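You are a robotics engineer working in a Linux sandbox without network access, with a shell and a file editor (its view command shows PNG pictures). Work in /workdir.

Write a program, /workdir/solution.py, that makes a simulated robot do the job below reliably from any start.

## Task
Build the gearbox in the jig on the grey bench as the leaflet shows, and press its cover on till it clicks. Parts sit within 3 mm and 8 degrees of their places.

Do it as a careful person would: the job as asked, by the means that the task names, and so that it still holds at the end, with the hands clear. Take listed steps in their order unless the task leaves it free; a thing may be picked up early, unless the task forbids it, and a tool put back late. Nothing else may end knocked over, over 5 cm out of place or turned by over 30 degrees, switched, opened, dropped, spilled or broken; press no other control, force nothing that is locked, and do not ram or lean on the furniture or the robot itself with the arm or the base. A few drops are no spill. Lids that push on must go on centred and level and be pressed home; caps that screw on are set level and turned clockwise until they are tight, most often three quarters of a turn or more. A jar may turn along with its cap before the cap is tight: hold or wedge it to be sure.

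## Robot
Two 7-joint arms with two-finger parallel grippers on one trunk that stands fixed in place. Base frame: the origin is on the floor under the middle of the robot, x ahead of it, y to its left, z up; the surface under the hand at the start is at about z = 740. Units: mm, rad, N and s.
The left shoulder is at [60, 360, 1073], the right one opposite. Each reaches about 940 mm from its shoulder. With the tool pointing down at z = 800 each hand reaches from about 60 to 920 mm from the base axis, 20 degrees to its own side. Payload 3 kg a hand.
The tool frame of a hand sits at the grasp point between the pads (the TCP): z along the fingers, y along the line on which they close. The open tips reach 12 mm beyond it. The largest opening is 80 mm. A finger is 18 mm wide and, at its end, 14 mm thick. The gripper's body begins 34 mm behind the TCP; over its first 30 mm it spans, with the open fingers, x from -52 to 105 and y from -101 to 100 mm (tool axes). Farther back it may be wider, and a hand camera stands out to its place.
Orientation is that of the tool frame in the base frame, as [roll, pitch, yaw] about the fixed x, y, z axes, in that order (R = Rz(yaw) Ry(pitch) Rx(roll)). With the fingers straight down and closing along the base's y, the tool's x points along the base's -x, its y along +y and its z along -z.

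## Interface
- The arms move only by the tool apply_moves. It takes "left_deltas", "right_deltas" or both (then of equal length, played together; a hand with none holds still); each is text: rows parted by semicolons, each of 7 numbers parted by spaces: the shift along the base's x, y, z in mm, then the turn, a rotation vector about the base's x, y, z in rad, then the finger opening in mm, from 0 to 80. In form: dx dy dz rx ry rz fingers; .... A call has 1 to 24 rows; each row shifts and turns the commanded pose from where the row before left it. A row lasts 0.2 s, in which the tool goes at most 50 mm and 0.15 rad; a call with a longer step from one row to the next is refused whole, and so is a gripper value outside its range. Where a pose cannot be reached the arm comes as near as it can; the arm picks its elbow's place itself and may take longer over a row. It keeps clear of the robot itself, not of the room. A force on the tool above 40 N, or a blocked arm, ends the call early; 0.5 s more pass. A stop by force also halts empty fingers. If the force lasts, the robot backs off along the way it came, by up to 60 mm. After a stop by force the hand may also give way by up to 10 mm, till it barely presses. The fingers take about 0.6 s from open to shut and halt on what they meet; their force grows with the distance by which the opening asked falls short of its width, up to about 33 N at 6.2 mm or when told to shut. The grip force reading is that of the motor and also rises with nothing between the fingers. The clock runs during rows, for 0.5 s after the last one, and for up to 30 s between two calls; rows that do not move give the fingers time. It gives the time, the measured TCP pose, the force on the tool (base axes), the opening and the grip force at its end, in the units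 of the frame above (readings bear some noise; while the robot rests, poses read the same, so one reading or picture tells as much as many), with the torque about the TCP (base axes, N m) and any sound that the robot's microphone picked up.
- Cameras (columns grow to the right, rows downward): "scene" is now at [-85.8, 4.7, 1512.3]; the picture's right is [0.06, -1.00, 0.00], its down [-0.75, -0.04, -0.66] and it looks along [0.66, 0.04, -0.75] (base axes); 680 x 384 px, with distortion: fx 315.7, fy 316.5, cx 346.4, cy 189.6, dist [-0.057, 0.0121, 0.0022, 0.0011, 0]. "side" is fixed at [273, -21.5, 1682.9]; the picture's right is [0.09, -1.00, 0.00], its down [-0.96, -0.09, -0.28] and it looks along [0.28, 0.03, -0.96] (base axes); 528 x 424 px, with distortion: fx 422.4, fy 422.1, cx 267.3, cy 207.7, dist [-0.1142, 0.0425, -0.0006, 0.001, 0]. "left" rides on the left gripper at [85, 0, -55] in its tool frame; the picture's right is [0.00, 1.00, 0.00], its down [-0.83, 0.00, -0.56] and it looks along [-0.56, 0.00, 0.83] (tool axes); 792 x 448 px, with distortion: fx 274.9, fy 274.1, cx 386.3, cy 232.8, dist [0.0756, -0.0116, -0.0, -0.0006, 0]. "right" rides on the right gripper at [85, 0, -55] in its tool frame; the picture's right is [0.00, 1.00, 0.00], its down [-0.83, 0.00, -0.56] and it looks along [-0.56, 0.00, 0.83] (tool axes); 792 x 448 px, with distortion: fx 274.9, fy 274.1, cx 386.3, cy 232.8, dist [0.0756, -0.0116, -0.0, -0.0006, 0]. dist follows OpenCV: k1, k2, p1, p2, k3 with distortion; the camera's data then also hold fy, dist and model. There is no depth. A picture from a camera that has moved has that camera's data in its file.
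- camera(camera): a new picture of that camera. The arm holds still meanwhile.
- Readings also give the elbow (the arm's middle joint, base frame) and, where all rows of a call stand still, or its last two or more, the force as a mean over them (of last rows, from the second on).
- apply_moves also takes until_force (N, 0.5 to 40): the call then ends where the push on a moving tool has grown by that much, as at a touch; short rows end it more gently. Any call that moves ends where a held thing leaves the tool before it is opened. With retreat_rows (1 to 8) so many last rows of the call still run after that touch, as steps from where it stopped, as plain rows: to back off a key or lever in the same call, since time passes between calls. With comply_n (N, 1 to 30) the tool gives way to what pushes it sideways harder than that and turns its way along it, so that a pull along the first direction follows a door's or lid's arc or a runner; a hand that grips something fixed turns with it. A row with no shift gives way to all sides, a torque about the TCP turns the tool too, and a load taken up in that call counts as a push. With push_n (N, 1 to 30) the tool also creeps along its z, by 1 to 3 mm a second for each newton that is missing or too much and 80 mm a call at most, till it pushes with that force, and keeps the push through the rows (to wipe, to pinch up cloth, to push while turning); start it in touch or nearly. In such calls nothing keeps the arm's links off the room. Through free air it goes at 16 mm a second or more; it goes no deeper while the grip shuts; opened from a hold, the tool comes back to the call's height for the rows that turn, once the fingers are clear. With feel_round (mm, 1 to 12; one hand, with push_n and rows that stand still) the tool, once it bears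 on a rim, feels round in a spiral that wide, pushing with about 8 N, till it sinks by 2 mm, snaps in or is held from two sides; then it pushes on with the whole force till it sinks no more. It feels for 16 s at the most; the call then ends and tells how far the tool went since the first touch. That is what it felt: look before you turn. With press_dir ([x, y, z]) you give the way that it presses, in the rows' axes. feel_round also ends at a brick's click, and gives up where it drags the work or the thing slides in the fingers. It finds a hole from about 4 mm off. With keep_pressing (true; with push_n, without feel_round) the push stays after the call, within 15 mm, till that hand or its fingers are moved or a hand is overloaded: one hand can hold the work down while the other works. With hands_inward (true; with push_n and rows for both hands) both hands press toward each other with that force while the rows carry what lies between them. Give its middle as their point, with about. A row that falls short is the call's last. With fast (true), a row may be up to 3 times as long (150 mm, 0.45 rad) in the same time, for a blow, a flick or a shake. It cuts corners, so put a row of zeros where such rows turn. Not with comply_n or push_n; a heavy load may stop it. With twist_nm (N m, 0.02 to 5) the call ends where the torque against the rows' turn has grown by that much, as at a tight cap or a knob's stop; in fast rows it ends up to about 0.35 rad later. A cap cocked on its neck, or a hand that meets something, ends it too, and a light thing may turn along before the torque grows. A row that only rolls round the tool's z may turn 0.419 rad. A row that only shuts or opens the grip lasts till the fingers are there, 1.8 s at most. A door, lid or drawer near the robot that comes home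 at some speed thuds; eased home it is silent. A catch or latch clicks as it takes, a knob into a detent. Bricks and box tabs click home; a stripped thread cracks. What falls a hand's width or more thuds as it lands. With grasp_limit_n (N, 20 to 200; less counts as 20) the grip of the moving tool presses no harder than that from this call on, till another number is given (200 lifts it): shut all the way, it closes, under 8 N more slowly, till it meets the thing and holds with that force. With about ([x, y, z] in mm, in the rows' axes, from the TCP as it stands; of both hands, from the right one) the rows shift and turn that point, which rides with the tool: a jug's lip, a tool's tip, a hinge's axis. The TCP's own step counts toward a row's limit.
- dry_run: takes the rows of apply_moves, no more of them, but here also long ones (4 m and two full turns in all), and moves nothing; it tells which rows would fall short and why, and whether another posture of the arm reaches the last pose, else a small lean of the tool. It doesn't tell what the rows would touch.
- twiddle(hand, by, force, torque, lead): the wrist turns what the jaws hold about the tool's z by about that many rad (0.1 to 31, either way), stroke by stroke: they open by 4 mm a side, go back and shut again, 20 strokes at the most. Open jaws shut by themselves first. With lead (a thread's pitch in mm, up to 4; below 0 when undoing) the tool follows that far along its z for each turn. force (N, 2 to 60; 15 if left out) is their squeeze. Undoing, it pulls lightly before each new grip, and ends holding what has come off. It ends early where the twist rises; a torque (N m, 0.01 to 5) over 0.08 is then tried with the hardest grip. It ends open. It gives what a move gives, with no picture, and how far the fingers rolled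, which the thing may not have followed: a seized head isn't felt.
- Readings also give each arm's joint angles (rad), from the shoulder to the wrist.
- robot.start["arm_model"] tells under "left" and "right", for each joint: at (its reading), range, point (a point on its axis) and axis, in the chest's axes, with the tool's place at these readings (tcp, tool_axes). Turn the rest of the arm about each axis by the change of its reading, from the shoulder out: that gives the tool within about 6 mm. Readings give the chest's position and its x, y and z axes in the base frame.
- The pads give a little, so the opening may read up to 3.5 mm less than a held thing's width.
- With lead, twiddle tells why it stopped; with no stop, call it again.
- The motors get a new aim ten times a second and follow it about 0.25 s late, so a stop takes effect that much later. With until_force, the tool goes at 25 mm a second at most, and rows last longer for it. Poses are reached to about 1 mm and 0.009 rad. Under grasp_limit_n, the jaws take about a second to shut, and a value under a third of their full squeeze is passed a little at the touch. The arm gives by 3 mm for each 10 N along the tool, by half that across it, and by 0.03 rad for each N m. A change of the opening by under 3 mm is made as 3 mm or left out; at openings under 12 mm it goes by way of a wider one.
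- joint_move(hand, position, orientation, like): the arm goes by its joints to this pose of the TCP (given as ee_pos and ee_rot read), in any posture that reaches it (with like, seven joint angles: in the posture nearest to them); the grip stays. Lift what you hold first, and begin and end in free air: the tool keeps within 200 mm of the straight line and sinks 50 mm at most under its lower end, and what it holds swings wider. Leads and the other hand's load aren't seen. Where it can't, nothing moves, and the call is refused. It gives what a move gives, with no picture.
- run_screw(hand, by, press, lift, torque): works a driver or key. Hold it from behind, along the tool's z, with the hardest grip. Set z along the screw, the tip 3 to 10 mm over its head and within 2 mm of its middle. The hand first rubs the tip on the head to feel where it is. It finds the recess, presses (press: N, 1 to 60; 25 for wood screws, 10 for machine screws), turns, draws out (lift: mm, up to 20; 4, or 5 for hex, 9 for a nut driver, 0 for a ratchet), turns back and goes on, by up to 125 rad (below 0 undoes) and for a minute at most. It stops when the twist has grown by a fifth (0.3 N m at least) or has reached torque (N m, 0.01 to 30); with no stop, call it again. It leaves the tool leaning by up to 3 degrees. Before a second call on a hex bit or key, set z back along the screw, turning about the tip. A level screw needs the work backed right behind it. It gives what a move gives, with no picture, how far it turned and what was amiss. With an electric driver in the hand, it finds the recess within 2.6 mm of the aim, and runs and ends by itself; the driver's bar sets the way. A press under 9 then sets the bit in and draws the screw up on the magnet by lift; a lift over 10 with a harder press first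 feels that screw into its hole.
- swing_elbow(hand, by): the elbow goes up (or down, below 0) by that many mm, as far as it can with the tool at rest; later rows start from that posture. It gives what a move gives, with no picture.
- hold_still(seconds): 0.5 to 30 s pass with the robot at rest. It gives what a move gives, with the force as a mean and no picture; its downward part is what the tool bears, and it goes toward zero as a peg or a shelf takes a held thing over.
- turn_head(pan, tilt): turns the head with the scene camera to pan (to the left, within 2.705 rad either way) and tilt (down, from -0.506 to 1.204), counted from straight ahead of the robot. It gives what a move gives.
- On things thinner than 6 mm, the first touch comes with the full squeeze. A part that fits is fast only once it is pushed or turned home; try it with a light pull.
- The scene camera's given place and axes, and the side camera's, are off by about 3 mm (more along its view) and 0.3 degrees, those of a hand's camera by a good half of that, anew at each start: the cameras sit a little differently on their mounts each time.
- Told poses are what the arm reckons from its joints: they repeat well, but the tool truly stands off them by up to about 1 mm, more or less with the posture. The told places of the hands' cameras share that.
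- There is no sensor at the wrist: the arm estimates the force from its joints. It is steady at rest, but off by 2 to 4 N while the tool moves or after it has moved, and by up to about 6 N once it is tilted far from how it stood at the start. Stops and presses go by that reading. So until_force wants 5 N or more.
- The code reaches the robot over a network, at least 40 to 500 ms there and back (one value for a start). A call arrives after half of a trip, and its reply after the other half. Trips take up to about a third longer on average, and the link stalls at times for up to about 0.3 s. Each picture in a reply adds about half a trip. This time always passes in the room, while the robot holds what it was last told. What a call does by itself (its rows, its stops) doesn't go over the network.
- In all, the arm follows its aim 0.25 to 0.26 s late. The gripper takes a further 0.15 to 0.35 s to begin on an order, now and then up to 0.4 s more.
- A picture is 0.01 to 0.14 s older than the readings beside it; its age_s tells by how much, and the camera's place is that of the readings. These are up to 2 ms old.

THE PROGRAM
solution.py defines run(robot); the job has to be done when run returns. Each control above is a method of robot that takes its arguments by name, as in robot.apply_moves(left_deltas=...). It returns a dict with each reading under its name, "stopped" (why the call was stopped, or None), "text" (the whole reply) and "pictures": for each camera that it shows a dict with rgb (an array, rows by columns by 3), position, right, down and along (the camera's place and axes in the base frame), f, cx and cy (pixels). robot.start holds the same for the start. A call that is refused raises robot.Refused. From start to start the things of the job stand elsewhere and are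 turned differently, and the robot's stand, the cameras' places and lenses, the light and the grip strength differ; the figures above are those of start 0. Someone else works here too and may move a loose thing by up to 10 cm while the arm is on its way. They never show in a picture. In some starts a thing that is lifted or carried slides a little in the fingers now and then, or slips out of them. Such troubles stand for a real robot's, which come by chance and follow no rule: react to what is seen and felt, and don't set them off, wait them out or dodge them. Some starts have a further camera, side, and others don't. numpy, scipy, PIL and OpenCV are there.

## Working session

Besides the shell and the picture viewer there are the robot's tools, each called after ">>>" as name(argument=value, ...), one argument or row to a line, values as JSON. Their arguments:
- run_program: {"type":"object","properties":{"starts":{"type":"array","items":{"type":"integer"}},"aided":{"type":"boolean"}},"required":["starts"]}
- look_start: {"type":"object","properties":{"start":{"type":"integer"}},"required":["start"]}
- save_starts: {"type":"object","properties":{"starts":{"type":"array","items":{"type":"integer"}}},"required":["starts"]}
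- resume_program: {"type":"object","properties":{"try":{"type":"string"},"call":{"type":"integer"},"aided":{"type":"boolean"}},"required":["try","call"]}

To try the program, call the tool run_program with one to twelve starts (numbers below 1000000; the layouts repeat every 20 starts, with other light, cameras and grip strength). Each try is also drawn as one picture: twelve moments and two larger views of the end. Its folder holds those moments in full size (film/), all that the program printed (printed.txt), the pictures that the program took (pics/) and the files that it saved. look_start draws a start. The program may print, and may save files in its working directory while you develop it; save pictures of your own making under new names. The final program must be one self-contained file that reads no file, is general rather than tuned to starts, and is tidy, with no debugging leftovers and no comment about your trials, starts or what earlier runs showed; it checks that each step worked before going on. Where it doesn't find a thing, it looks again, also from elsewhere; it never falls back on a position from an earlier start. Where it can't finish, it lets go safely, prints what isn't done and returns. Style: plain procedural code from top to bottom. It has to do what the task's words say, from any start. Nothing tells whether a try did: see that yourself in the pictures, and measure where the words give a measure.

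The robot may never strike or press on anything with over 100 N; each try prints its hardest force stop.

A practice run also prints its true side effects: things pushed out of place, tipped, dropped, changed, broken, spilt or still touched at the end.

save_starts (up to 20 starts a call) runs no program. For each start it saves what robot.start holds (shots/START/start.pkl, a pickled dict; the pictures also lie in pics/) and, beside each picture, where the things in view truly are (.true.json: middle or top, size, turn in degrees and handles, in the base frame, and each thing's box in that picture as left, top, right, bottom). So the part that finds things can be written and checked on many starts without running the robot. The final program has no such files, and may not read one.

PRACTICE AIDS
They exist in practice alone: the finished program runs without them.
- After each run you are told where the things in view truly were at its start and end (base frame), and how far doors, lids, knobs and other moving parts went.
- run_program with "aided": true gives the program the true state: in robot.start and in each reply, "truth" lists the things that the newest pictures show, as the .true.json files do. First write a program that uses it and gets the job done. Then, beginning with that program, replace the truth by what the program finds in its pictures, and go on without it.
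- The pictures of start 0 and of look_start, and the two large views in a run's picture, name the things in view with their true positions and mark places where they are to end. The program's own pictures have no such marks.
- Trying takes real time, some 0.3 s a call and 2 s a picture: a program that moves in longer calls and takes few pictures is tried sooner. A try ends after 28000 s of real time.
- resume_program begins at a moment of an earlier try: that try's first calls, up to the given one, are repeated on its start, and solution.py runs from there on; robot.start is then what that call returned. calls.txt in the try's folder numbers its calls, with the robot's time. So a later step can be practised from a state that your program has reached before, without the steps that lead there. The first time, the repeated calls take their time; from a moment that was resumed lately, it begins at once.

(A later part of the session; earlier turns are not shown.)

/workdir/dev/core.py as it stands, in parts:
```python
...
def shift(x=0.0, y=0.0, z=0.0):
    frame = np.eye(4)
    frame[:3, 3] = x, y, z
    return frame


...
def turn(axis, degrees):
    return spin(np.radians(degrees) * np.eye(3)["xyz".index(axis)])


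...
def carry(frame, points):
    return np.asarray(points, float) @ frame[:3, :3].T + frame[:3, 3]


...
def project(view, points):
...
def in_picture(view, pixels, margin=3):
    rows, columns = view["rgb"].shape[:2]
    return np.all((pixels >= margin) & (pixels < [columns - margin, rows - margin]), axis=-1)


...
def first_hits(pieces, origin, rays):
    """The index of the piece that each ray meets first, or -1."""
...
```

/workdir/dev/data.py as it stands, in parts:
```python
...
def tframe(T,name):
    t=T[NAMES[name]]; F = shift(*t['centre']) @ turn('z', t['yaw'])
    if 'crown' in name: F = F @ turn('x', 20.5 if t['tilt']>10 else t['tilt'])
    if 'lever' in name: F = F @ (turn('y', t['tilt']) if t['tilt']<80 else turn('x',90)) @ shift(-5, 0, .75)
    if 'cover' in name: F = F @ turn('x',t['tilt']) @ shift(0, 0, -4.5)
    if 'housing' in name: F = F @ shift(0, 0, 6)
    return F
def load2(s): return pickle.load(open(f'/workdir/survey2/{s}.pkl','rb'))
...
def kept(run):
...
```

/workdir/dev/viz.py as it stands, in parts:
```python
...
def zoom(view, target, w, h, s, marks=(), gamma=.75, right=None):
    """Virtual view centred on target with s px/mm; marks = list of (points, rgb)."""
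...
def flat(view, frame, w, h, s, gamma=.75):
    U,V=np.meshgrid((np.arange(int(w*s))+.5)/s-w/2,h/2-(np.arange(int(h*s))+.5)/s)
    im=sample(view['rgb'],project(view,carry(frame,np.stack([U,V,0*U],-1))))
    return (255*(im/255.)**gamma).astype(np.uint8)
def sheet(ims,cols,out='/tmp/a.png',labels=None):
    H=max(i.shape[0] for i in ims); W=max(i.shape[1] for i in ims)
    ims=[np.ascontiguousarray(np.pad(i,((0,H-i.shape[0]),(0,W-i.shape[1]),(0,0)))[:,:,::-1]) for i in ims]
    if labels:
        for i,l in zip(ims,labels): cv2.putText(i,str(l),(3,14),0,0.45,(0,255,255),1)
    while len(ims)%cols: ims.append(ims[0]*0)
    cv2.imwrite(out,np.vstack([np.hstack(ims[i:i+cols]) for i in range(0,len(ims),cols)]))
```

```bash
cd /workdir; for s in 20 28 26 21; do echo == $s; cut -c1-210 runs/026_start$s/log.txt | sed -n 5,26p; done
```

```text
== 20
  55  102 look motor right ['0.67', '0.62', '0.22'] at [468.3 146.7 746.7] moved [-1.5 -0.1  0.9  0.  -0.7 -0.6] T[1.1 0.2 1.3] y16 t0 H [614.5 -20.2 759.8]
  57  102 plan motor right seat c1.0 (20, 26) take [466.4 146.1 757.1] y-163 p0 r0 put [614.5  19.4 772.9] y89 p0 r0 drop 6.0
  60  112    hand [ 0.   0.2 -0.3] [ 0.1 -1.2  0.2] 0.50 gap 26.0 T[1.1 0.2 1.3] y16 t0 
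  69  122    hand [-0.   0.6  0.5] [ 0.5 -0.6  0.4] 0.64 gap 19.0 T[1.2 0.1 1.3] y17 t1 
  72  129    hand [-0.   0.6  0.5] [ 0.1 -0.9  0.1] 0.77 gap 19.0 T[0.5 0.8 1.8] y-90 t1 Hagain [ 0.9 -0.2  0.4] 0.86
  88  151 look motor right ['0.95'] SEAT [  1.1  -0.2   4.7  -0.8 -22.7   1.2] T[ 0.4 -0.1  0.6] y-89 t21 H [613.8 -19.8 759.8]
  90  151 plan motor right seat c12.6 (20, 26) take [613.7  21.5 770.4] y90 p16 r1 put [613.9  18.7 773.8] y89 p-5 r0 drop 7.0
  93  157    hand [-0.1 -0.1  0. ] [ 0.1 -1.3 -0.2] 0.92 gap 26.0 T[ 0.4 -0.1  0.6] y-89 t21 Hagain [ 0.2  0.1 -0.1] 0.86
  97  161    hand [ 0.4 -0.1  0.7] [1.4 0.2 0.4] 0.84 gap 22.6 T[-0.1 -0.1  0.6] y-89 t21 Hagain [0.6 0.1 0.1] 0.80
 100  166    hand [0.2 1.3 1.5] [  0.5 -10.8   1.6] 0.75 gap 22.9 T[ 0.3 -0.3  2.1] y-88 t12 Hagain [-1.6 -3.1  2.5] 0.39
 101  166 !! apply_moves {'until_force': 8} stopped in row 2 (right hand): the force on the tool changed by as much as was asked; the commanded pose now lies on the row's line, as far along as the tool got None
 110  180 .. fit_housing ['right'] False
 110  180 look motor right ['0.41'] SEAT [ 2.4  0.   8.9  0.6 -2.3  1.7] T[0.1 2.1 2.6] y-88 t17 H [613.8 -19.8 759.8]
 110  180 .. look_at ['motor', 'right'] False
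 182  276 .. search ['motor'] False
 184  282 end 401
== 28
  55  114 look motor right ['0.65', '0.60'] at [680.  -14.9 747.3] moved [-1.3 -0.1 -1.1  0.  -0.3 -1.2] T[-0.6 -1.7  0.7] y-135 t0 H [614.9 -18.7 760.5]
  57  114 plan motor right seat c1.0 (20, 26) take [681.4 -13.4 757.7] y45 p0 r0 put [614.9  21.  773.6] y90 p0 r0 drop 6.0
  60  123    hand [ 0.1 -0.  -0.3] [-0.2 -1.   0.1] 0.60 gap 26.3 T[-0.6 -1.7  0.7] y-135 t0 
  64  129    hand [0.  0.3 0.4] [ 0.6 -0.  -0.3] 0.70 gap 18.9 T[ 0.2 -1.5  0.7] y-135 t1 
  67  135    hand [0.1 0.3 1.3] [-0.4  0.9 -0.6] 0.72 gap 18.9 T[ 0.3 -1.2  0.7] y-90 t0 Hagain [ 0.3 -0.1  0. ] 0.87
  83  160 look motor right ['0.85'] SEAT [ -0.6   0.    4.6   0.5 -20.6   0.7] T[ 0.6 -1.8  0.3] y-90 t19 H [615.4 -17.9 760.1]
  85  160 plan motor right seat c10.1 (20, 26) take [615.2  24.9 770.8] y90 p14 r0 put [615.3  20.6 774.2] y90 p-5 r0 drop 7.0
  88  167    hand [ 0.4  0.2 -0.4] [ 0.  -0.9 -0.3] 0.86 gap 25.5 T[ 0.6 -1.8  0.3] y-90 t19 Hagain [-0.4 -0.4  0.1] 0.77
  92  172    hand [-0.   0.   0.3] [-0.8 -0.6 -1.3] 0.88 gap 22.8 T[ 0.6 -1.9  0.3] y-90 t19 Hagain [-0.1 -0.1  0. ] 0.75
  95  178    hand [-0.   1.   1.4] [-0.1 -8.  -0.8] 0.64 gap 22.8 T[ 0.6 -1.2  1. ] y-91 t9 Hagain [-0.2 -2.7  1.5] 0.51
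  96  178 !! apply_moves {'until_force': 8} stopped in row 2 (right hand): the force on the tool changed by as much as was asked; the commanded pose now lies on the row's line, as far along as the tool got None
 105  195 .. fit_housing ['right'] False
 105  195 look motor right ['0.54'] SEAT [ 0.8 -0.4  9.6 -0.5 -7.2 -0.8] T[ 0.1 -0.4  0.4] y-90 t16 H [615.4 -17.9 760.1]
 108  202 plan motor left seat c2.0 (20, 26) take [615.1  22.3 776.6] y-90 p-7 r0 put [615.3  21.7 773.3] y-89 p0 r0 drop 6.0
 117  216 look motor left ['0.83', '0.57'] SEAT [  0.8   0.1   8.    0.4 -15.2  -0.3] T[-0.1 -0.2 -0.4] y-90 t16 H [615.  -18.1 762.5]
 119  216 plan motor left seat c5.0 (20, 26) take [615.   22.3 777. ] y-90 p-9 r0 put [615.   20.4 776.6] y-89 p5 r0 drop 7.0
 122  225    hand [ 0.1  0.2 -0.3] [-0.3 -0.4  0.1] 0.88 gap 25.7 T[-0.1 -0.2 -0.4] y-90 t16 Hagain [-1. -0. -0.] 0.56
 128  233    hand [0.3 0.4 3.2] [-0.5 -1.  -0.2] 0.77 gap 22.6 T[-0.  -0.2  0.6] y-91 t16 Hagain [-0.5  0.1 -0.4] 0.65
 131  238    hand [0.  1.  0.3] [-0.4 -8.8 -1.3] 0.63 gap 22.8 T[0.2 0.3 1.2] y-91 t9 Hagain [ 6.2  2.3 -2.1] 0.40
 147  263 look motor left ['0.71', '0.50'] SEAT [  1.3   0.3   8.1  -0.  -16.5  -0.6] T[-0.   0.7  0.5] y-91 t17 H [614.8 -17.5 762.4]
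 149  263 plan motor left seat c6.7 (20, 26) take [615.1  22.7 777. ] y-90 p-10 r0 put [614.7  21.  776.6] y-89 p6 r0 drop 7.0
 152  272    hand [ 0.5  0.1 -3.3] [0.1 0.8 1.1] 0.77 gap 26.4 T[-0.   0.7  0.5] y-91 t17 Hagain [-1.1  0.4 -0.2] 0.55
== 26
  48   87 look motor right ['0.05', '0.73'] at [446.3 181.9 745.8] moved [38.2 50.5 -1.2 -0.   0.1  5.2] T[ 0.9 -1.4  2.2] y108 t0 H [615.1 -19.9 760.1]
  55   98 look motor right ['0.73', '0.68'] at [447.  180.7 747.4] moved [-1.4 -0.3  1.7  0.1 -0.   0.6] T[ 0.2 -0.3  0.6] y108 t0 H [615.1 -19.9 760.1]
  57   98 plan motor right RELAY c16.4 (20, 26) take [447.7 178.9 757.8] y108 p0 r0 put [498.3 -19.  758.9] y-30 p0 r0 drop -8.4
  60  107    hand [-0.1  0.   1.5] [-0.2 -0.6 -0.2] 0.88 gap 26.5 T[ 0.2 -0.3  0.6] y108 t0 
  66  113    hand [-0.   0.2  2.1] [-0.1 -0.5 -0.3] 0.99 gap 19.0 T[ 0.2 -0.2  0.6] y108 t0 
  70  121    hand [-0.   0.2  2. ] [-0.5 -0.4  0.1] 0.83 gap 19.0 T[0.1 0.1 0.4] y-30 t1 
  89  148 look motor right ['0.72', '0.67'] at [498.5 -18.3 747.1] moved [-0.4 -0.  -1.7 -0.  -0.5 -0.3] T[ 0.  -0.4  0.9] y-30 t0 H [615.  -20.  759.8]
  91  148 plan motor right seat c1.0 (20, 26) take [496.7 -17.2 757.4] y149 p0 r0 put [615.1  19.6 773. ] y89 p0 r0 drop 6.0
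  94  155    hand [-0.  -0.  -0.2] [-0.1 -1.   0.2] 0.66 gap 26.5 T[ 0.  -0.4  0.9] y-30 t0 
 103  165    hand [-0.   0.5  0.6] [ 0.6 -0.1 -0.3] 0.65 gap 19.0 T[-0.  -0.4  0.9] y-30 t0 
 106  170    hand [-0.   0.5  1.1] [ 0.2  0.5 -0.6] 0.77 gap 19.0 T[-0.   0.3  0.9] y-90 t1 Hagain [ 0.2 -0.2  0.2] 0.74
 125  193 look motor right ['0.97'] SEAT [  1.   -0.    4.6   0.4 -22.9  -0. ] T[0.1 0.4 0.2] y-90 t21 H [615.  -19.5 760.2]
 127  193 plan motor right seat c9.6 (20, 26) take [614.9  21.9 770.8] y90 p16 r0 put [615.   19.  774.3] y90 p-5 r0 drop 7.0
 130  198    hand [ 0.1 -0.1  0.1] [ 0.2 -0.7 -0.1] 0.91 gap 26.0 T[0.1 0.4 0.2] y-90 t21 Hagain [ 0.  -0.1 -0.1] 0.94
 135  204    hand [-0.2  0.6  1.1] [ 0.   0.8 -1.9] 0.93 gap 22.6 T[-0.2  0.5  0.2] y-92 t20 Hagain [-0.   0.2 -0.1] 0.79
 138  208    hand [-0.2  1.8  1.8] [ 0.2 -8.9 -1.6] 0.76 gap 22.9 T[-0.1  0.9  2.1] y-92 t10 Hagain [-1.3 -2.5  1.5] 0.51
 143  214 .. settle ['right'] False
 152  226 .. fit_housing ['right'] False
 152  226 look motor right ['0.44'] SEAT [ 1.5  0.1  9.1  1.1 -0.6 -1.2] T[-0.1  2.9  1.9] y-92 t17 H [615.  -19.5 760.2]
 154  226 plan motor right seat c1.0 (20, 26) take [615.   18.7 776.5] y88 p0 r0 put [615.   20.1 773.4] y90 p0 r0 drop 6.0
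 157  231    hand [-0.2  3.4  1.3] [ -1.3 -18.2  -0.3] 0.90 gap 26.0 T[-0.1  2.9  1.9] y-92 t17 Hagain [-2.2 -0.6  0.3] 0.57
 157  231 .. take ['motor'] None
== 21
  49   92 look motor left ['0.85', '0.80'] at [695.   93.6 747.6] moved [-0.7 -0.4 -0.3  0.  -0.2  1.6] T[-0.  -0.1  0.4] y-93 t0 H [666.5 -19.6 760.5]
  51   92 plan motor left RELAY c17.0 (31, 37) take [695.   93.1 756.5] y-2 p0 r0 put [550.  -20.5 757.4] y0 p0 r0 drop -8.9
  54  102    hand [-0.2  0.1 -0.6] [ 1.4 -0.1 -0.5] 0.87 gap 37.2 T[-0.  -0.1  0.4] y-93 t0 
  58  106    hand [-0.3  0.3 -0.6] [ 2.5  0.3 -0.1] 0.85 gap 30.9 T[0.  0.1 0.4] y-93 t0 
  60  108 !! apply_moves {} stopped in row 3 (left hand): the held thing left the tool; the commanded pose is now the measured one None
  60  110 .. travel ['left', 'motor'] False
  78  132 look motor left ['0.12', '0.71'] at [694.7  92.5 747.4] moved [-17.4  23.8 -12.5   0.3  -0.    1.6] T[0.3 0.  0.6] y-90 t0 H [665.1 -19.9 760.3]
  85  145 look motor left ['0.79', '0.74'] at [695.   92.7 747.9] moved [-0.1  0.3  0.5 -0.1  0.  -0.7] T[-0.  -0.1  0.1] y-90 t0 H [665.1 -19.9 760.3]
  87  145 plan motor left RELAY c17.1 (31, 37) take [693.2  92.2 756.6] y-1 p-12 r0 put [548.1 -20.5 757.2] y0 p-12 r0 drop -8.6
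  90  155    hand [ 0.1 -0.3  0.1] [1.1 0.5 0.5] 0.69 gap 36.7 T[-0.  -0.1  0.1] y-90 t0 
 101  168    hand [-0.3 -0.1  0.1] [ 2.  -1.   0.2] 0.70 gap 30.9 T[ 0.  -0.7  0.1] y-90 t0 
 104  173    hand [-0.4 -0.1  0.1] [ 1.  -0.7  0.2] 0.74 gap 30.9 T[-0.   0.3 -0. ] y-90 t0 
 116  189 look motor left ['0.78', '0.74'] at [548.9 -20.9 746.8] moved [ 1.2 -0.3 -2.2  0.   0.2  1. ] T[0.1 1.4 1.2] y-89 t0 H [665.1 -19.9 760.3]
 118  189 plan motor left seat c1.0 (20, 26) take [548.8 -18.9 757.2] y-89 p0 r0 put [665.2  19.7 773.5] y-89 p0 r0 drop 6.0
 121  196    hand [0.2 0.4 1.2] [ 0.2 -1.4  0.2] 0.73 gap 26.0 T[0.1 1.4 1.2] y-89 t0 
 133  209    hand [-0.   0.3  0.8] [-0.6 -0.6 -0.2] 0.93 gap 18.9 T[0.  1.5 1.2] y-89 t0 
 136  214    hand [0.  0.3 2. ] [-0.6 -0.5  0.1] 0.99 gap 18.9 T[-0.1  1.5  0.2] y-90 t1 Hagain [ 0.9  0.2 -0.2] 0.91
 137  214 !! apply_moves {'until_force': 8} stopped in row 2 (left hand): the force on the tool changed by as much as was asked; the commanded pose now lies on the row's line, as far along as the tool got None
 146  227 look motor left ['0.56', '0.43'] SEAT [ 0.2 -0.5  0.3  0.2  5.7 -2.1] T[-0.4  0.7  2.3] y-91 t27 H [665.1 -19.6 760.6]
 148  227 plan motor left seat c13.9 (20, 26) take [664.5  19.9 768.4] y-91 p0 r0 put [665.   21.1 774.8] y-89 p-5 r0 drop 7.0
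 151  235    hand [ 0.3  0.1 -3.2] [-0.4  2.9  1.6] 0.62 gap 25.7 T[-0.4  0.7  2.3] y-91 t27 Hagain [ 0.7  0.4 -0.2] 0.94
 152  235 !! apply_moves {'until_force': 10} stopped in row 2 (left hand): the force on the tool changed by as much as was asked; the commanded pose now lies on the row's line, as far along as the tool got None
```

```bash
cd /workdir; cut -c1-210 runs/026_start24/log.txt | sed -n '5,$p' | grep -v "^ *[0-9]* *[0-9]* *hand.*zzz" | head -60; echo; sed -n '/look lever/,$p' runs/026_start25/log.txt | cut -c1-200 | head -32
```

```text
  57   97 look motor left ['0.05', '0.73'] at [573.7 135.6 745.8] moved [59.3 40.2 -2.3  0.   0.2  2.8] T[-0.9 -2.1  2.2] y66 t0 H [664.3  30.2 759.5]
  64  107 look motor left ['0.79', '0.74'] at [573.  134.  746.7] moved [-1.7 -0.   0.9  0.1 -0.3  1.3] T[-0.2 -0.5  1.3] y66 t0 H [664.3  30.2 759.5]
  66  107 plan motor left seat c4.7 (20, 26) take [572.2 132.2 757.1] y66 p0 r0 put [664.4  69.8 772.7] y-90 p0 r0 drop 6.0
  69  114    hand [0.2 0.4 1.2] [ 0.1 -0.7 -0.2] 0.73 gap 26.2 T[-0.2 -0.5  1.3] y66 t0 
  76  121    hand [0.5 0.4 1.3] [ 0.5 -0.6  1.3] 0.76 gap 18.9 T[-0.3 -0.5  1.3] y66 t0 
  80  129    hand [0.1 0.4 1.9] [-0.2 -0.6 -0.1] 0.98 gap 18.9 T[0.9 1.5 1.3] y-90 t0 Hagain [ 0.2 -0.3  0.1] 0.91
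  92  143 look motor left ['1.00', '0.96'] SEAT [ 0.5 -0.2  0.1 -0.2  0.5  0.9] T[0.8 0.1 0.1] y-89 t0 H [664.3  31.3 760. ]
 101  163 look crown gear left ['0.96', '0.91'] at [ 548.6 -114.4  744.5] moved [-1.2  1.5 -0.4  1.3 -0.2 -0.4] T[0.4 0.4 0.5] y71 t26 H [664.3  31.3 760. ]
 103  163 plan crown gear left RELAY c17.0 (13.8, 19.8) take [ 543.6 -113.2  756.8] y166 p1 r0 put [559.3  30.  757.3] y0 p24 r0 drop -9.9
 107  184    hand [ 0.1 -0.   0. ] [-0.5 -0.3 -0.2] 0.94 gap 19.3 T[0.4 0.4 0.5] y71 t26 
 112  189    hand [-0.1  0.1 -0.1] [-0.5  0.5 -0.5] 0.84 gap 12.2 T[0.5 0.4 0.5] y71 t26 
 116  199    hand [-0.1  0.1 -0. ] [-0.7 -0.5 -0.1] 0.86 gap 12.2 T[ 0.7  0.3 -0.7] y-90 t15 
 135  221 look crown gear left ['0.96', '0.92'] at [546.9  28.7 744.6] moved [ 0.  -2.5 -3.4 21.7  0.1 -0.1] T[1.1 0.3 0.4] y-96 t26 H [664.1  30.7 759.8]
 137  221 plan crown gear left seat c0.3 (2.2, 8.2) take [545.7  26.7 761.4] y-90 p0 r21 put [669.2  46.2 777.6] y-90 p0 r0 drop 4.0
 140  230    hand [ 0.3  0.1 -1.3] [-0.7  0.  -0.6] 0.99 gap 7.6 T[1.1 0.3 0.4] y-96 t26 
 154  244    hand [-0.1 -0.2 -1.3] [-0.9 -0.1 -0.6] 0.90 gap 1.1 T[-0.2  0.4  0.3] y-96 t26 
 157  248    hand [-0.  -0.1 -1.1] [-0.1  0.1 -0.2] 0.90 gap 1.1 T[0.1 0.6 0. ] y-90 t15 Hagain [-0.9  0.4  0.1] 0.98
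 169  262 look crown gear left ['0.87', '0.82'] SEAT [-0.2 -0.7  0.4 -1.9 -0.  -1.2] T[ 0.4  0.4 -0. ] y-90 t22 H [664.2  30.9 759.8]
 185  283 look spur gear left ['1.02', '0.98'] at [624.2 247.1 760.2] moved [-0.4 -0.1 -0.  -2.2 -0.  -0.7] T[ 0.8 -0.1 -0.2] y-90 t0 H [664.3  30.9 759.9]
 187  283 plan spur gear left seat c3.0 (2.3, 8.3) take [620.5 242.6 775.3] y-89 p0 r0 put [660.8  35.4 776.8] y-90 p0 r0 drop 4.0
 190  291    hand [ 0.2 -0.2 -0.2] [-0.9 -0.3 -0. ] 0.89 gap 7.6 T[ 0.8 -0.1 -0.2] y-90 t0 
 200  301    hand [-0.   0.1 -0.4] [0.  0.  0.2] 0.52 gap 0.8 T[ 0.6 -0.1 -0.2] y-91 t0 
 203  305    hand [-0.1  0.3  0.3] [1.8 0.  0.7] 0.53 gap 0.8 T[ 1.   0.1 -0.3] y-91 t1 Hagain [-0.8 -0.4  0.2] 0.91
 218  322 look spur gear left ['0.95', '0.91'] SEAT [ 0.7 -0.3 -0.3 -0.9 -0.  -2.6] T[0.9 0.9 0.7] y-90 t22 H [664.4  30.8 759.8]
 234  342 look cam gear left ['0.88', '0.83'] at [624.2 163.  759.9] moved [-0.3 -0.1  0.6  1.3  0.  -0.9] T[ 0.8 -0.   0.1] y-90 t0 H [664.2  30.8 759.9]
 236  342 plan cam gear left seat c6.7 (12.2, 18.2) take [621.  161.1 773.7] y-90 p0 r6 put [662.7  29.3 775.5] y-90 p0 r0 drop 4.0
 239  354    hand [-0.1 -0.2  0.4] [0.3 0.3 0.8] 0.77 gap 18.3 T[ 0.8 -0.   0.1] y-90 t0 
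 240  354 !! apply_moves {'until_force': 10} stopped in row 2 (left hand): the force on the tool passed its limit at 40 N (the readings are from after the stop); the commanded pose is now the measured one None
 241  356 .. take ['cam gear'] None
 250  366 look cam gear left ['0.92', '0.89'] at [624.2 163.1 759.9] moved [-0.1 -0.  -0.1  0.  -0.   0.2] T[ 0.8 -0.1  0.1] y-90 t0 H [664.2  30.8 759.9]
 252  366 plan cam gear left seat c8.0 (12.2, 18.2) take [621.  161.2 773.6] y-90 p0 r6 put [662.7  29.3 775.5] y-90 p0 r0 drop 4.0
 255  378    hand [0.1 0.  0.5] [ 0.9 -0.3  0.4] 0.84 gap 18.7 T[ 0.8 -0.1  0.1] y-90 t0 
 259  386    hand [ 1.2  0.7 -0.5] [ 0.8 -0.6  0.2] 0.62 gap 13.9 T[ 1.5 -0.1  1.2] y-90 t8 
 262  391 .. take ['cam gear'] None
 271  401 look cam gear left ['0.12', '0.83'] at [623.2 171.3 754. ] moved [-8.2 -1.  -5.8 59.3 23.5 38.9] T[ 0.8  0.7 -0. ] y-122 t83 H [664.2  30.8 759.9]
 273  401 plan cam gear left RELAY c27.3 (11.7, 17.7) take [618.4 166.9 758.2] y42 p-20 r0 put [550.6  30.  755.9] y0 p41 r0 drop -9.6
 277  421    hand [0.2 0.5 0.2] [ 1.  -0.1 -0.2] 0.54 gap 18.3 T[ 0.8  0.7 -0. ] y-122 t83 
 278  421 !! apply_moves {'until_force': 10} stopped in row 1 (left hand): the force on the tool changed by as much as was asked; the commanded pose now lies on the row's line, as far along as the tool got None
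 279  423 .. take ['cam gear'] None
 288  438 look cam gear left ['0.91', '0.88'] at [623.2 171.6 754.4] moved [-0.2  0.4  0.   0.5  0.   0. ] T[ 0.8  0.4 -0.4] y-122 t83 H [664.2  30.8 759.9]
 290  438 plan cam gear left RELAY c27.7 (11.7, 17.7) take [617.6 166.4 758. ] y42 p-26 r0 put [549.8  30.  755.9] y0 p35 r0 drop -10.2
 293  454    hand [-0.3  0.2 -0.3] [ 0.4 -0.4 -0. ] 0.32 gap 17.4 T[ 0.8  0.4 -0.4] y-122 t83 
 294  454 !! apply_moves {'until_force': 10} stopped in row 1 (left hand): the force on the tool changed by as much as was asked; the commanded pose now lies on the row's line, as far along as the tool got None
 295  456 .. take ['cam gear'] None
 305  477 look cam gear right ['0.79', '0.75'] at [623.4 173.  754.3] moved [-0.9  0.4 -1.1  0.6 -0.1 -0. ] T[ 0.6 -1.  -0.3] y-122 t83 H [664.2  30.8 759.9]
 307  477 plan cam gear right RELAY c28.2 (11.7, 17.7) take [618.5 168.5 758.3] y42 p-21 r0 put [550.5  29.7 755.9] y-30 p41 r0 drop -9.6
 310  492    hand [-0.   0.2 -0.2] [ 0.8 -0.1 -0.3] 0.37 gap 17.2 T[ 0.6 -1.  -0.3] y-122 t83 
 311  492 !! apply_moves {'until_force': 10} stopped in row 1 (right hand): the force on the tool changed by as much as was asked; the commanded pose now lies on the row's line, as far along as the tool got Non
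 312  494 .. take ['cam gear'] None
 321  509 look cam gear right ['0.84', '0.79'] at [623.3 173.  754.6] moved [-0.1  0.2  0.2  0.7 -0.3 -0.2] T[ 0.7 -1.  -0.6] y-122 t83 H [664.2  30.8 759.9]
 323  509 plan cam gear right RELAY c29.4 (11.7, 17.7) take [617.6 167.8 758. ] y42 p-28 r0 put [549.8  30.  755.9] y0 p35 r0 drop -10.2
 326  524    hand [-0.5 -0.   0.3] [ 0.6 -0.2  0.1] 0.40 gap 17.4 T[ 0.7 -1.  -0.6] y-122 t83 
 327  524 !! apply_moves {'until_force': 10} stopped in row 1 (right hand): the force on the tool changed by as much as was asked; the commanded pose now lies on the row's line, as far along as the tool got Non
 328  526 .. take ['cam gear'] None
 337  541 look cam gear right ['0.84', '0.79'] at [623.2 172.8 754.6] moved [ 0.1 -0.1  0.2 -0.5  0.1  0.1] T[ 0.8 -0.8 -0.6] y-122 t83 H [664.2  30.8 759.9]
 339  541 plan cam gear right RELAY c29.9 (11.7, 17.7) take [619.  169.  758.9] y42 p-15 r0 put [551.2  29.3 756.8] y-30 p47 r0 drop -7.9
 342  556    hand [ 0.1 -0.2 -0.5] [ 0.3  0.  -0.3] 0.44 gap 18.1 T[ 0.8 -0.8 -0.6] y-122 t83 
 343  556 !! apply_moves {'until_force': 10} stopped in row 1 (right hand): the force on the tool changed by as much as was asked; the commanded pose now lies on the row's line, as far along as the tool got Non
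 344  558 .. take ['cam gear'] None
 354  580 look cam gear left ['0.96', '0.91'] at [622.7 171.  753.9] moved [ 1.  -1.3  1.1 -0.8 -0.2 -0.1] T[1.3 1.  0.1] y-122 t83 H [664.2  30.8 759.9]

 329  513 look lever right ['0.78', '0.81', '0.72', '0.56'] at [575.6  85.6 747.6] moved [-25.4 -15.5 -24.5  42.1  37.9 -43.6] T[  3.4 -42.7   1.4] y-133 t53 H [615.  -19.  760.4]
 331  513 plan lever right RELAY c23.0 (28.3, 34.3) take [579.8  37.5 759.4] y144 p3 r-8 put [494.7 -25.5 763.7] y179 p53 r0 drop -6.8
 334  548    hand [-0.  -0.   2.7] [-0.1 -1.3 -0.5] 0.74 gap 34.5 T[ 0.1 -0.5  0. ] y-133 t53 
 339  554    hand [ 0. -0.  0.] [-0.  0.  0.] 0.00 gap 24.6 T[-39.8  30.6  -2.9] y-120 t90 
 341  557 .. take ['lever'] None
 350  583 look lever right ['0.13', '0.97', '0.56'] at [538.   79.7 743.2] moved [  6.6 -29.4 -42.5 -37.8 -20.   -6.7] T[ 0.  -0.7  0.1] y-120 t90 H [615.  -19.  760.4]
 357  610 look lever right ['1.01', '0.96'] at [538.1  79.6 743.2] moved [ 0.1  0.   0.1 -0.1  0.1 -0.7] T[-0.1 -0.5  0.1] y-120 t90 H [615.  -19.  760.4]
 359  610 plan lever right RELAY c38.3 (13, 19) take [532.6  76.5 754.2] y61 p3 r-2 put [497.1 -29.2 758.8] y89 p-19 r0 drop -6.9
 362  646    hand [-0.4  0.3  0.4] [-1.6  2.3 -0.3] 0.98 gap 18.6 T[-0.1 -0.5  0.1] y-120 t90 
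 367  653 .. settle ['right'] False
 368  654 .. take ['lever'] None
 377  685 look lever right ['1.01', '0.96'] at [538.5  79.7 743.2] moved [-0.3 -0.   0.3 -1.5  2.3 -0.3] T[-0.3 -0.7  0. ] y-121 t90 H [615.  -19.  760.4]
 380  721 plan lever left RELAY c37.7 (13, 19) take [533.1  76.7 754.4] y-120 p-3 r0 put [497.1 -29.2 758.8] y-90 p18 r0 drop -6.9
 389  758 look lever left ['0.83', '0.78', '0.33'] at [538.5  78.7 743.3] moved [ 0.9 -0.1  0.5 -0.3  0.2  4.2] T[-0.3  0.2  0.3] y-121 t90 H [615.  -19.  760.4]
 391  758 plan lever left RELAY c36.3 (13, 19) take [532.8  75.  754.1] y-120 p0 r0 put [497.1 -29.2 758.8] y-90 p18 r0 drop -6.9
 394  792    hand [-0.3  0.1  0.3] [-0.8  0.6 -0.4] 0.65 gap 18.6 T[-0.3  0.2  0.3] y-121 t90 
 397  796 .. settle ['left'] False
 398  797 .. take ['lever'] None
 407  827 look lever left ['0.88', '0.82', '0.35'] at [538.3  79.  743.5] moved [-0.2 -0.2 -0.3 -0.9  0.6  0.2] T[-0.1 -0.1  0.1] y-121 t90 H [615.  -19.  760.4]
 409  827 plan lever left RELAY c36.6 (13, 19) take [533.9  77.2 755.3] y-121 p-11 r0 put [497.1 -27.3 760.5] y-90 p6 r0 drop -6.9
 412  862    hand [-0.2  0.1  0.3] [ 1.3  0.1 -0.5] 0.84 gap 19.2 T[-0.1 -0.1  0.1] y-121 t90 
 419  869    hand [0.  0.1 0.3] [ 1.2 -0.6 -1. ] 0.73 gap 12.0 T[-0.1 -0.1  0.1] y-121 t90 
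 422  874    hand [0.1 0.1 0.3] [ 0.7 -0.6 -1.1] 0.99 gap 12.0 T[0.2 0.5 0.1] y-90 t90 
 434  906 look lever left ['0.51', '0.83'] at [499.4 -18.2 743.6] moved [  1.3   7.8  -0.2   1.   -1.1 -17.6] T[0.3 0.2 0. ] y-89 t90 H [615.  -19.  760.4]
 436  906 plan lever left RELAY c35.7 (13, 19) take [496.3 -12.4 754.6] y-89 p1 r0 put [497.1 -17.9 762.7] y-90 p18 r0 drop -6.9
 439  937    hand [0.  0.3 0.4] [-0.7  0.7 -0.4] 0.76 gap 19.2 T[0.3 0.2 0. ] y-89 t90 
 447  946    hand [0.4 0.5 0.6] [ 0.5  1.1 -0.8] 0.50 gap 12.0 T[-0.5  0.2  0. ] y-88 t90 
 450  950    hand [0.2 0.3 0.4] [ 0.4 -1.7 -1.4] 1.00 gap 12.0 T[0.4 0.4 0.5] y-88 t90 
 462  982 look lever left ['0.47', '0.83'] at [498.9 -19.4 743.7] moved [  1.6   7.9  -0.2   0.6  -2.6 -17.8] T[-0.3  0.4 -0. ] y-88 t90 H [615.  -19.  760.4]
 464  982 plan lever left RELAY c36.2 (13, 19) take [495.9 -24.5 755. ] y-88 p-4 r1 put [497.1 -28.3 759.7] y-90 p12 r0 drop -6.9
 467 1013    hand [0.1 0.2 0.5] [ 0.   0.2 -0.5] 0.78 gap 18.6 T[-0.3  0.4 -0. ] y-88 t90 
 471 1018    hand [-0.3  0.1 -0.6] [ 2.9  3.8 -3.3] 0.43 gap 12.0 T[-0.2  0.4 -0.1] y-92 t89 
```

```bash
cd /workdir/dev; cat > /tmp/v1.py <<'E'
import sys; sys.path.insert(0,'/workdir/dev')
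from data import *
ims=[]
for run,call in (('026_start20',72),('022_start0',92),('022_start0',321),('022_start12',419)):
    for k in kept(run):
        if k['call']==call and k['tag']=='look':
            for v in k['views'][:3]:
                ims.append(flat(v,k['housing']@shift(-35,0,0),50,34,9))
sheet(ims,3)
V,T,S,C=load2(0); print(C.keys(), [len(c) for c in C.values()])
E
python /tmp/v1.py
```

```text
dict_keys(['motor', 'crown gear', 'spur gear', 'cam gear', 'plunger', 'lever', 'cover']) [3, 3, 3, 3, 3, 3, 3]
```

View /tmp/a.png

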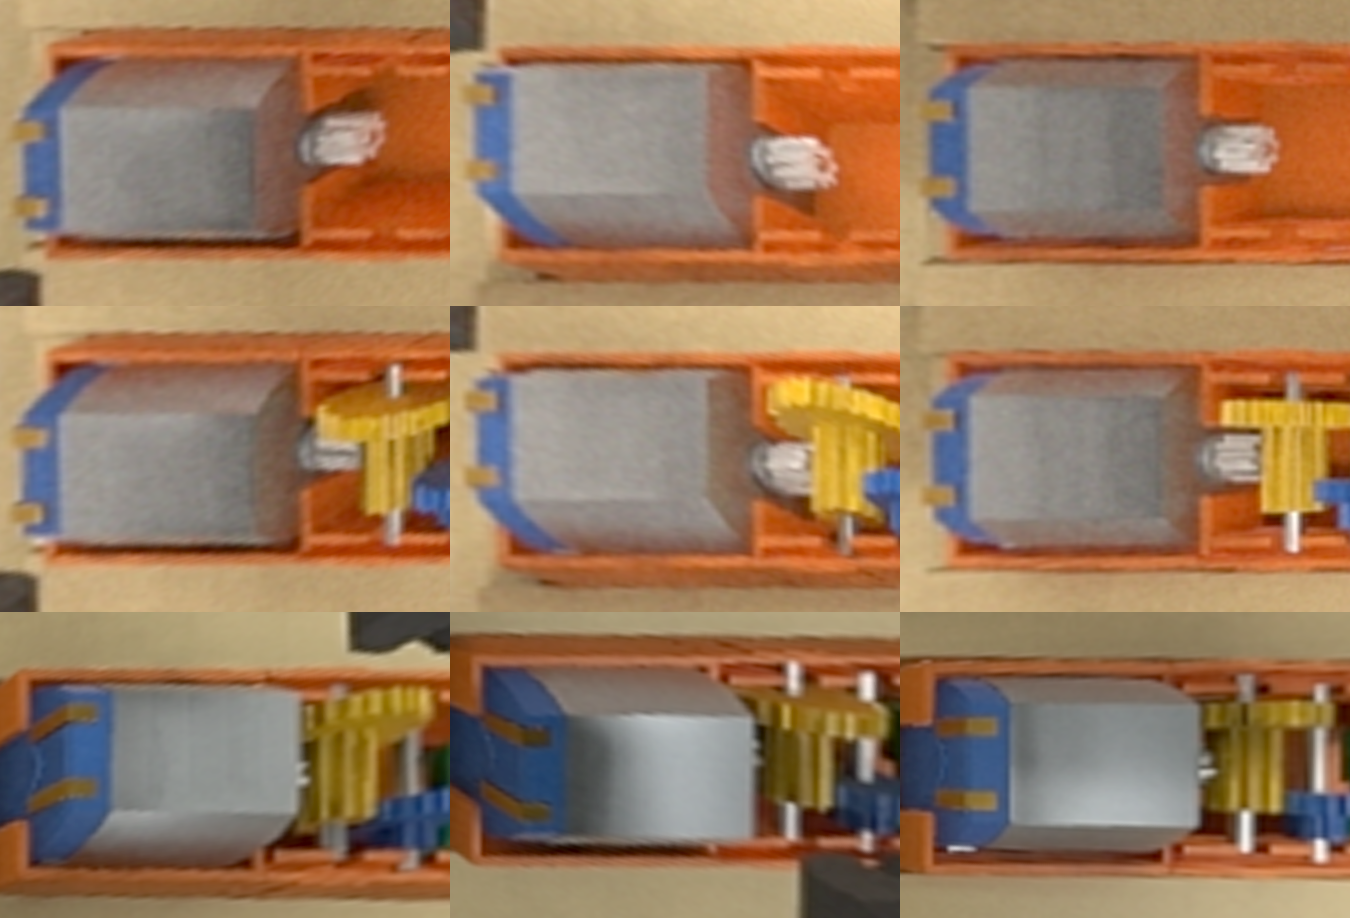

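```bash
cd /workdir/dev; cat > /tmp/v2.py <<'E'
import sys; sys.path.insert(0,'/workdir/dev')
from data import *
ims=[]
for s in range(20):
    V,T,S,C=load2(s); print(s, T['black lever']['centre'], T['black lever']['yaw'], T['black lever']['tilt'], '| crown', T['yellow crown gear']['centre'][2], '| cover', T['labelled cover']['centre'][2], T['labelled cover']['tilt'])
for s in (0,14):
    V,T,S,C=load2(s); H=tframe(T,'housing'); p=carry(H,(185,-40,-5))
    vs=[v for c in C.values() for v in c]
    vs=[v for v in vs if in_picture(v,project(v,p),30) and first_hits(v['blockers'],v['camera'][:3,3],[p-v['camera'][:3,3]])[0]<0]
    vs.sort(key=lambda v:np.linalg.norm(v['camera'][:3,3]-p))
    ims+=[zoom(v,p,70,50,6) for v in vs[:6]]
sheet(ims,4)
E
python /tmp/v2.py
```

```text
0 [560.0, -256.0, 747.0] 8.0 25 | crown 745.0 | cover 744.0 0
1 [648.0, -272.0, 747.0] 60.0 25 | crown 745.0 | cover 754.0 0
2 [524.0, -110.0, 747.0] -74.0 25 | crown 745.0 | cover 744.0 0
3 [700.0, -257.0, 748.0] -128.0 8 | crown 745.0 | cover 754.0 0
4 [684.0, -160.0, 747.0] 144.0 25 | crown 745.0 | cover 750.0 30
5 [575.0, 44.0, 746.0] -133.0 53 | crown 745.0 | cover 744.0 0
6 [664.0, -25.0, 743.0] -146.0 90 | crown 745.0 | cover 744.0 0
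7 [682.0, -77.0, 747.0] -20.0 25 | crown 745.0 | cover 744.0 0
8 [625.0, -214.0, 747.0] -122.0 25 | crown 745.0 | cover 744.0 0
9 [498.0, 99.0, 747.0] -109.0 25 | crown 745.0 | cover 744.0 0
10 [699.0, -123.0, 747.0] 87.0 25 | crown 745.0 | cover 744.0 0
11 [715.0, 5.0, 747.0] 1.0 25 | crown 745.0 | cover 744.0 0
12 [717.0, -75.0, 747.0] -14.0 25 | crown 745.0 | cover 754.0 0
13 [634.0, -180.0, 747.0] 36.0 25 | crown 745.0 | cover 754.0 0
14 [513.0, -240.0, 747.0] 118.0 25 | crown 746.0 | cover 754.0 0
15 [543.0, -69.0, 747.0] -176.0 25 | crown 745.0 | cover 754.0 0
16 [792.0, 82.0, 747.0] -133.0 25 | crown 745.0 | cover 744.0 0
17 [484.0, -227.0, 747.0] 48.0 25 | crown 745.0 | cover 744.0 0
18 [605.0, -54.0, 747.0] 104.0 25 | crown 745.0 | cover 744.0 0
19 [484.0, -189.0, 747.0] 29.0 25 | crown 745.0 | cover 750.0 30
```

View /tmp/a.png

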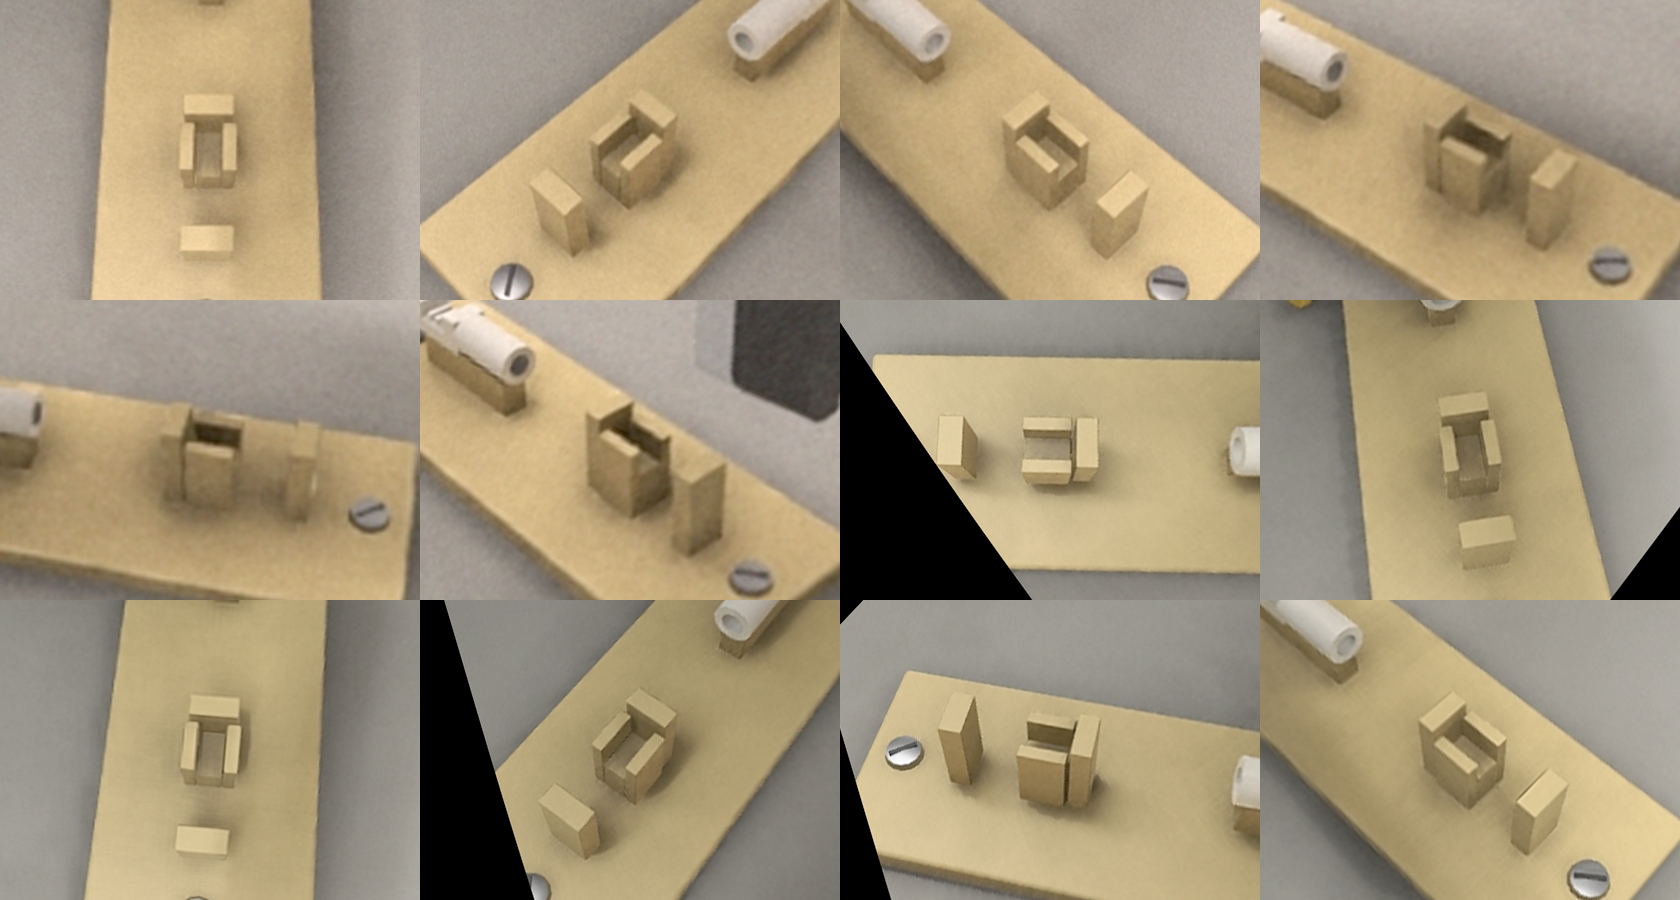

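```bash
cd /workdir/dev; cat > /tmp/v3.py <<'E'
import sys; sys.path.insert(0,'/workdir/dev')
from data import *
ims=[]
for s in (0,4,12,17):
    V,T,S,C=load2(s); H=tframe(T,'housing'); print(H[:3,3], S['camera'][:3,3])
    im=flat(S,shift(500,0,740)@turn('z',-90),1400,700,.6)
    for x in (200,300,400,500): cv2.line(im,(0,int((850-x)*.6)),(30,int((850-x)*.6)),(255,0,0))
    ims.append(im)
sheet(ims,2)
E
python /tmp/v3.py
```

```text
[615. -20. 760.] [ -84.3  -12.  1515.9]
[665.  30. 760.] [ -84.3  -12.  1515.9]
[715.  30. 760.] [ -84.2  -12.1 1515.9]
[ 615. -120.  760.] [ -84.3  -12.1 1516. ]
```

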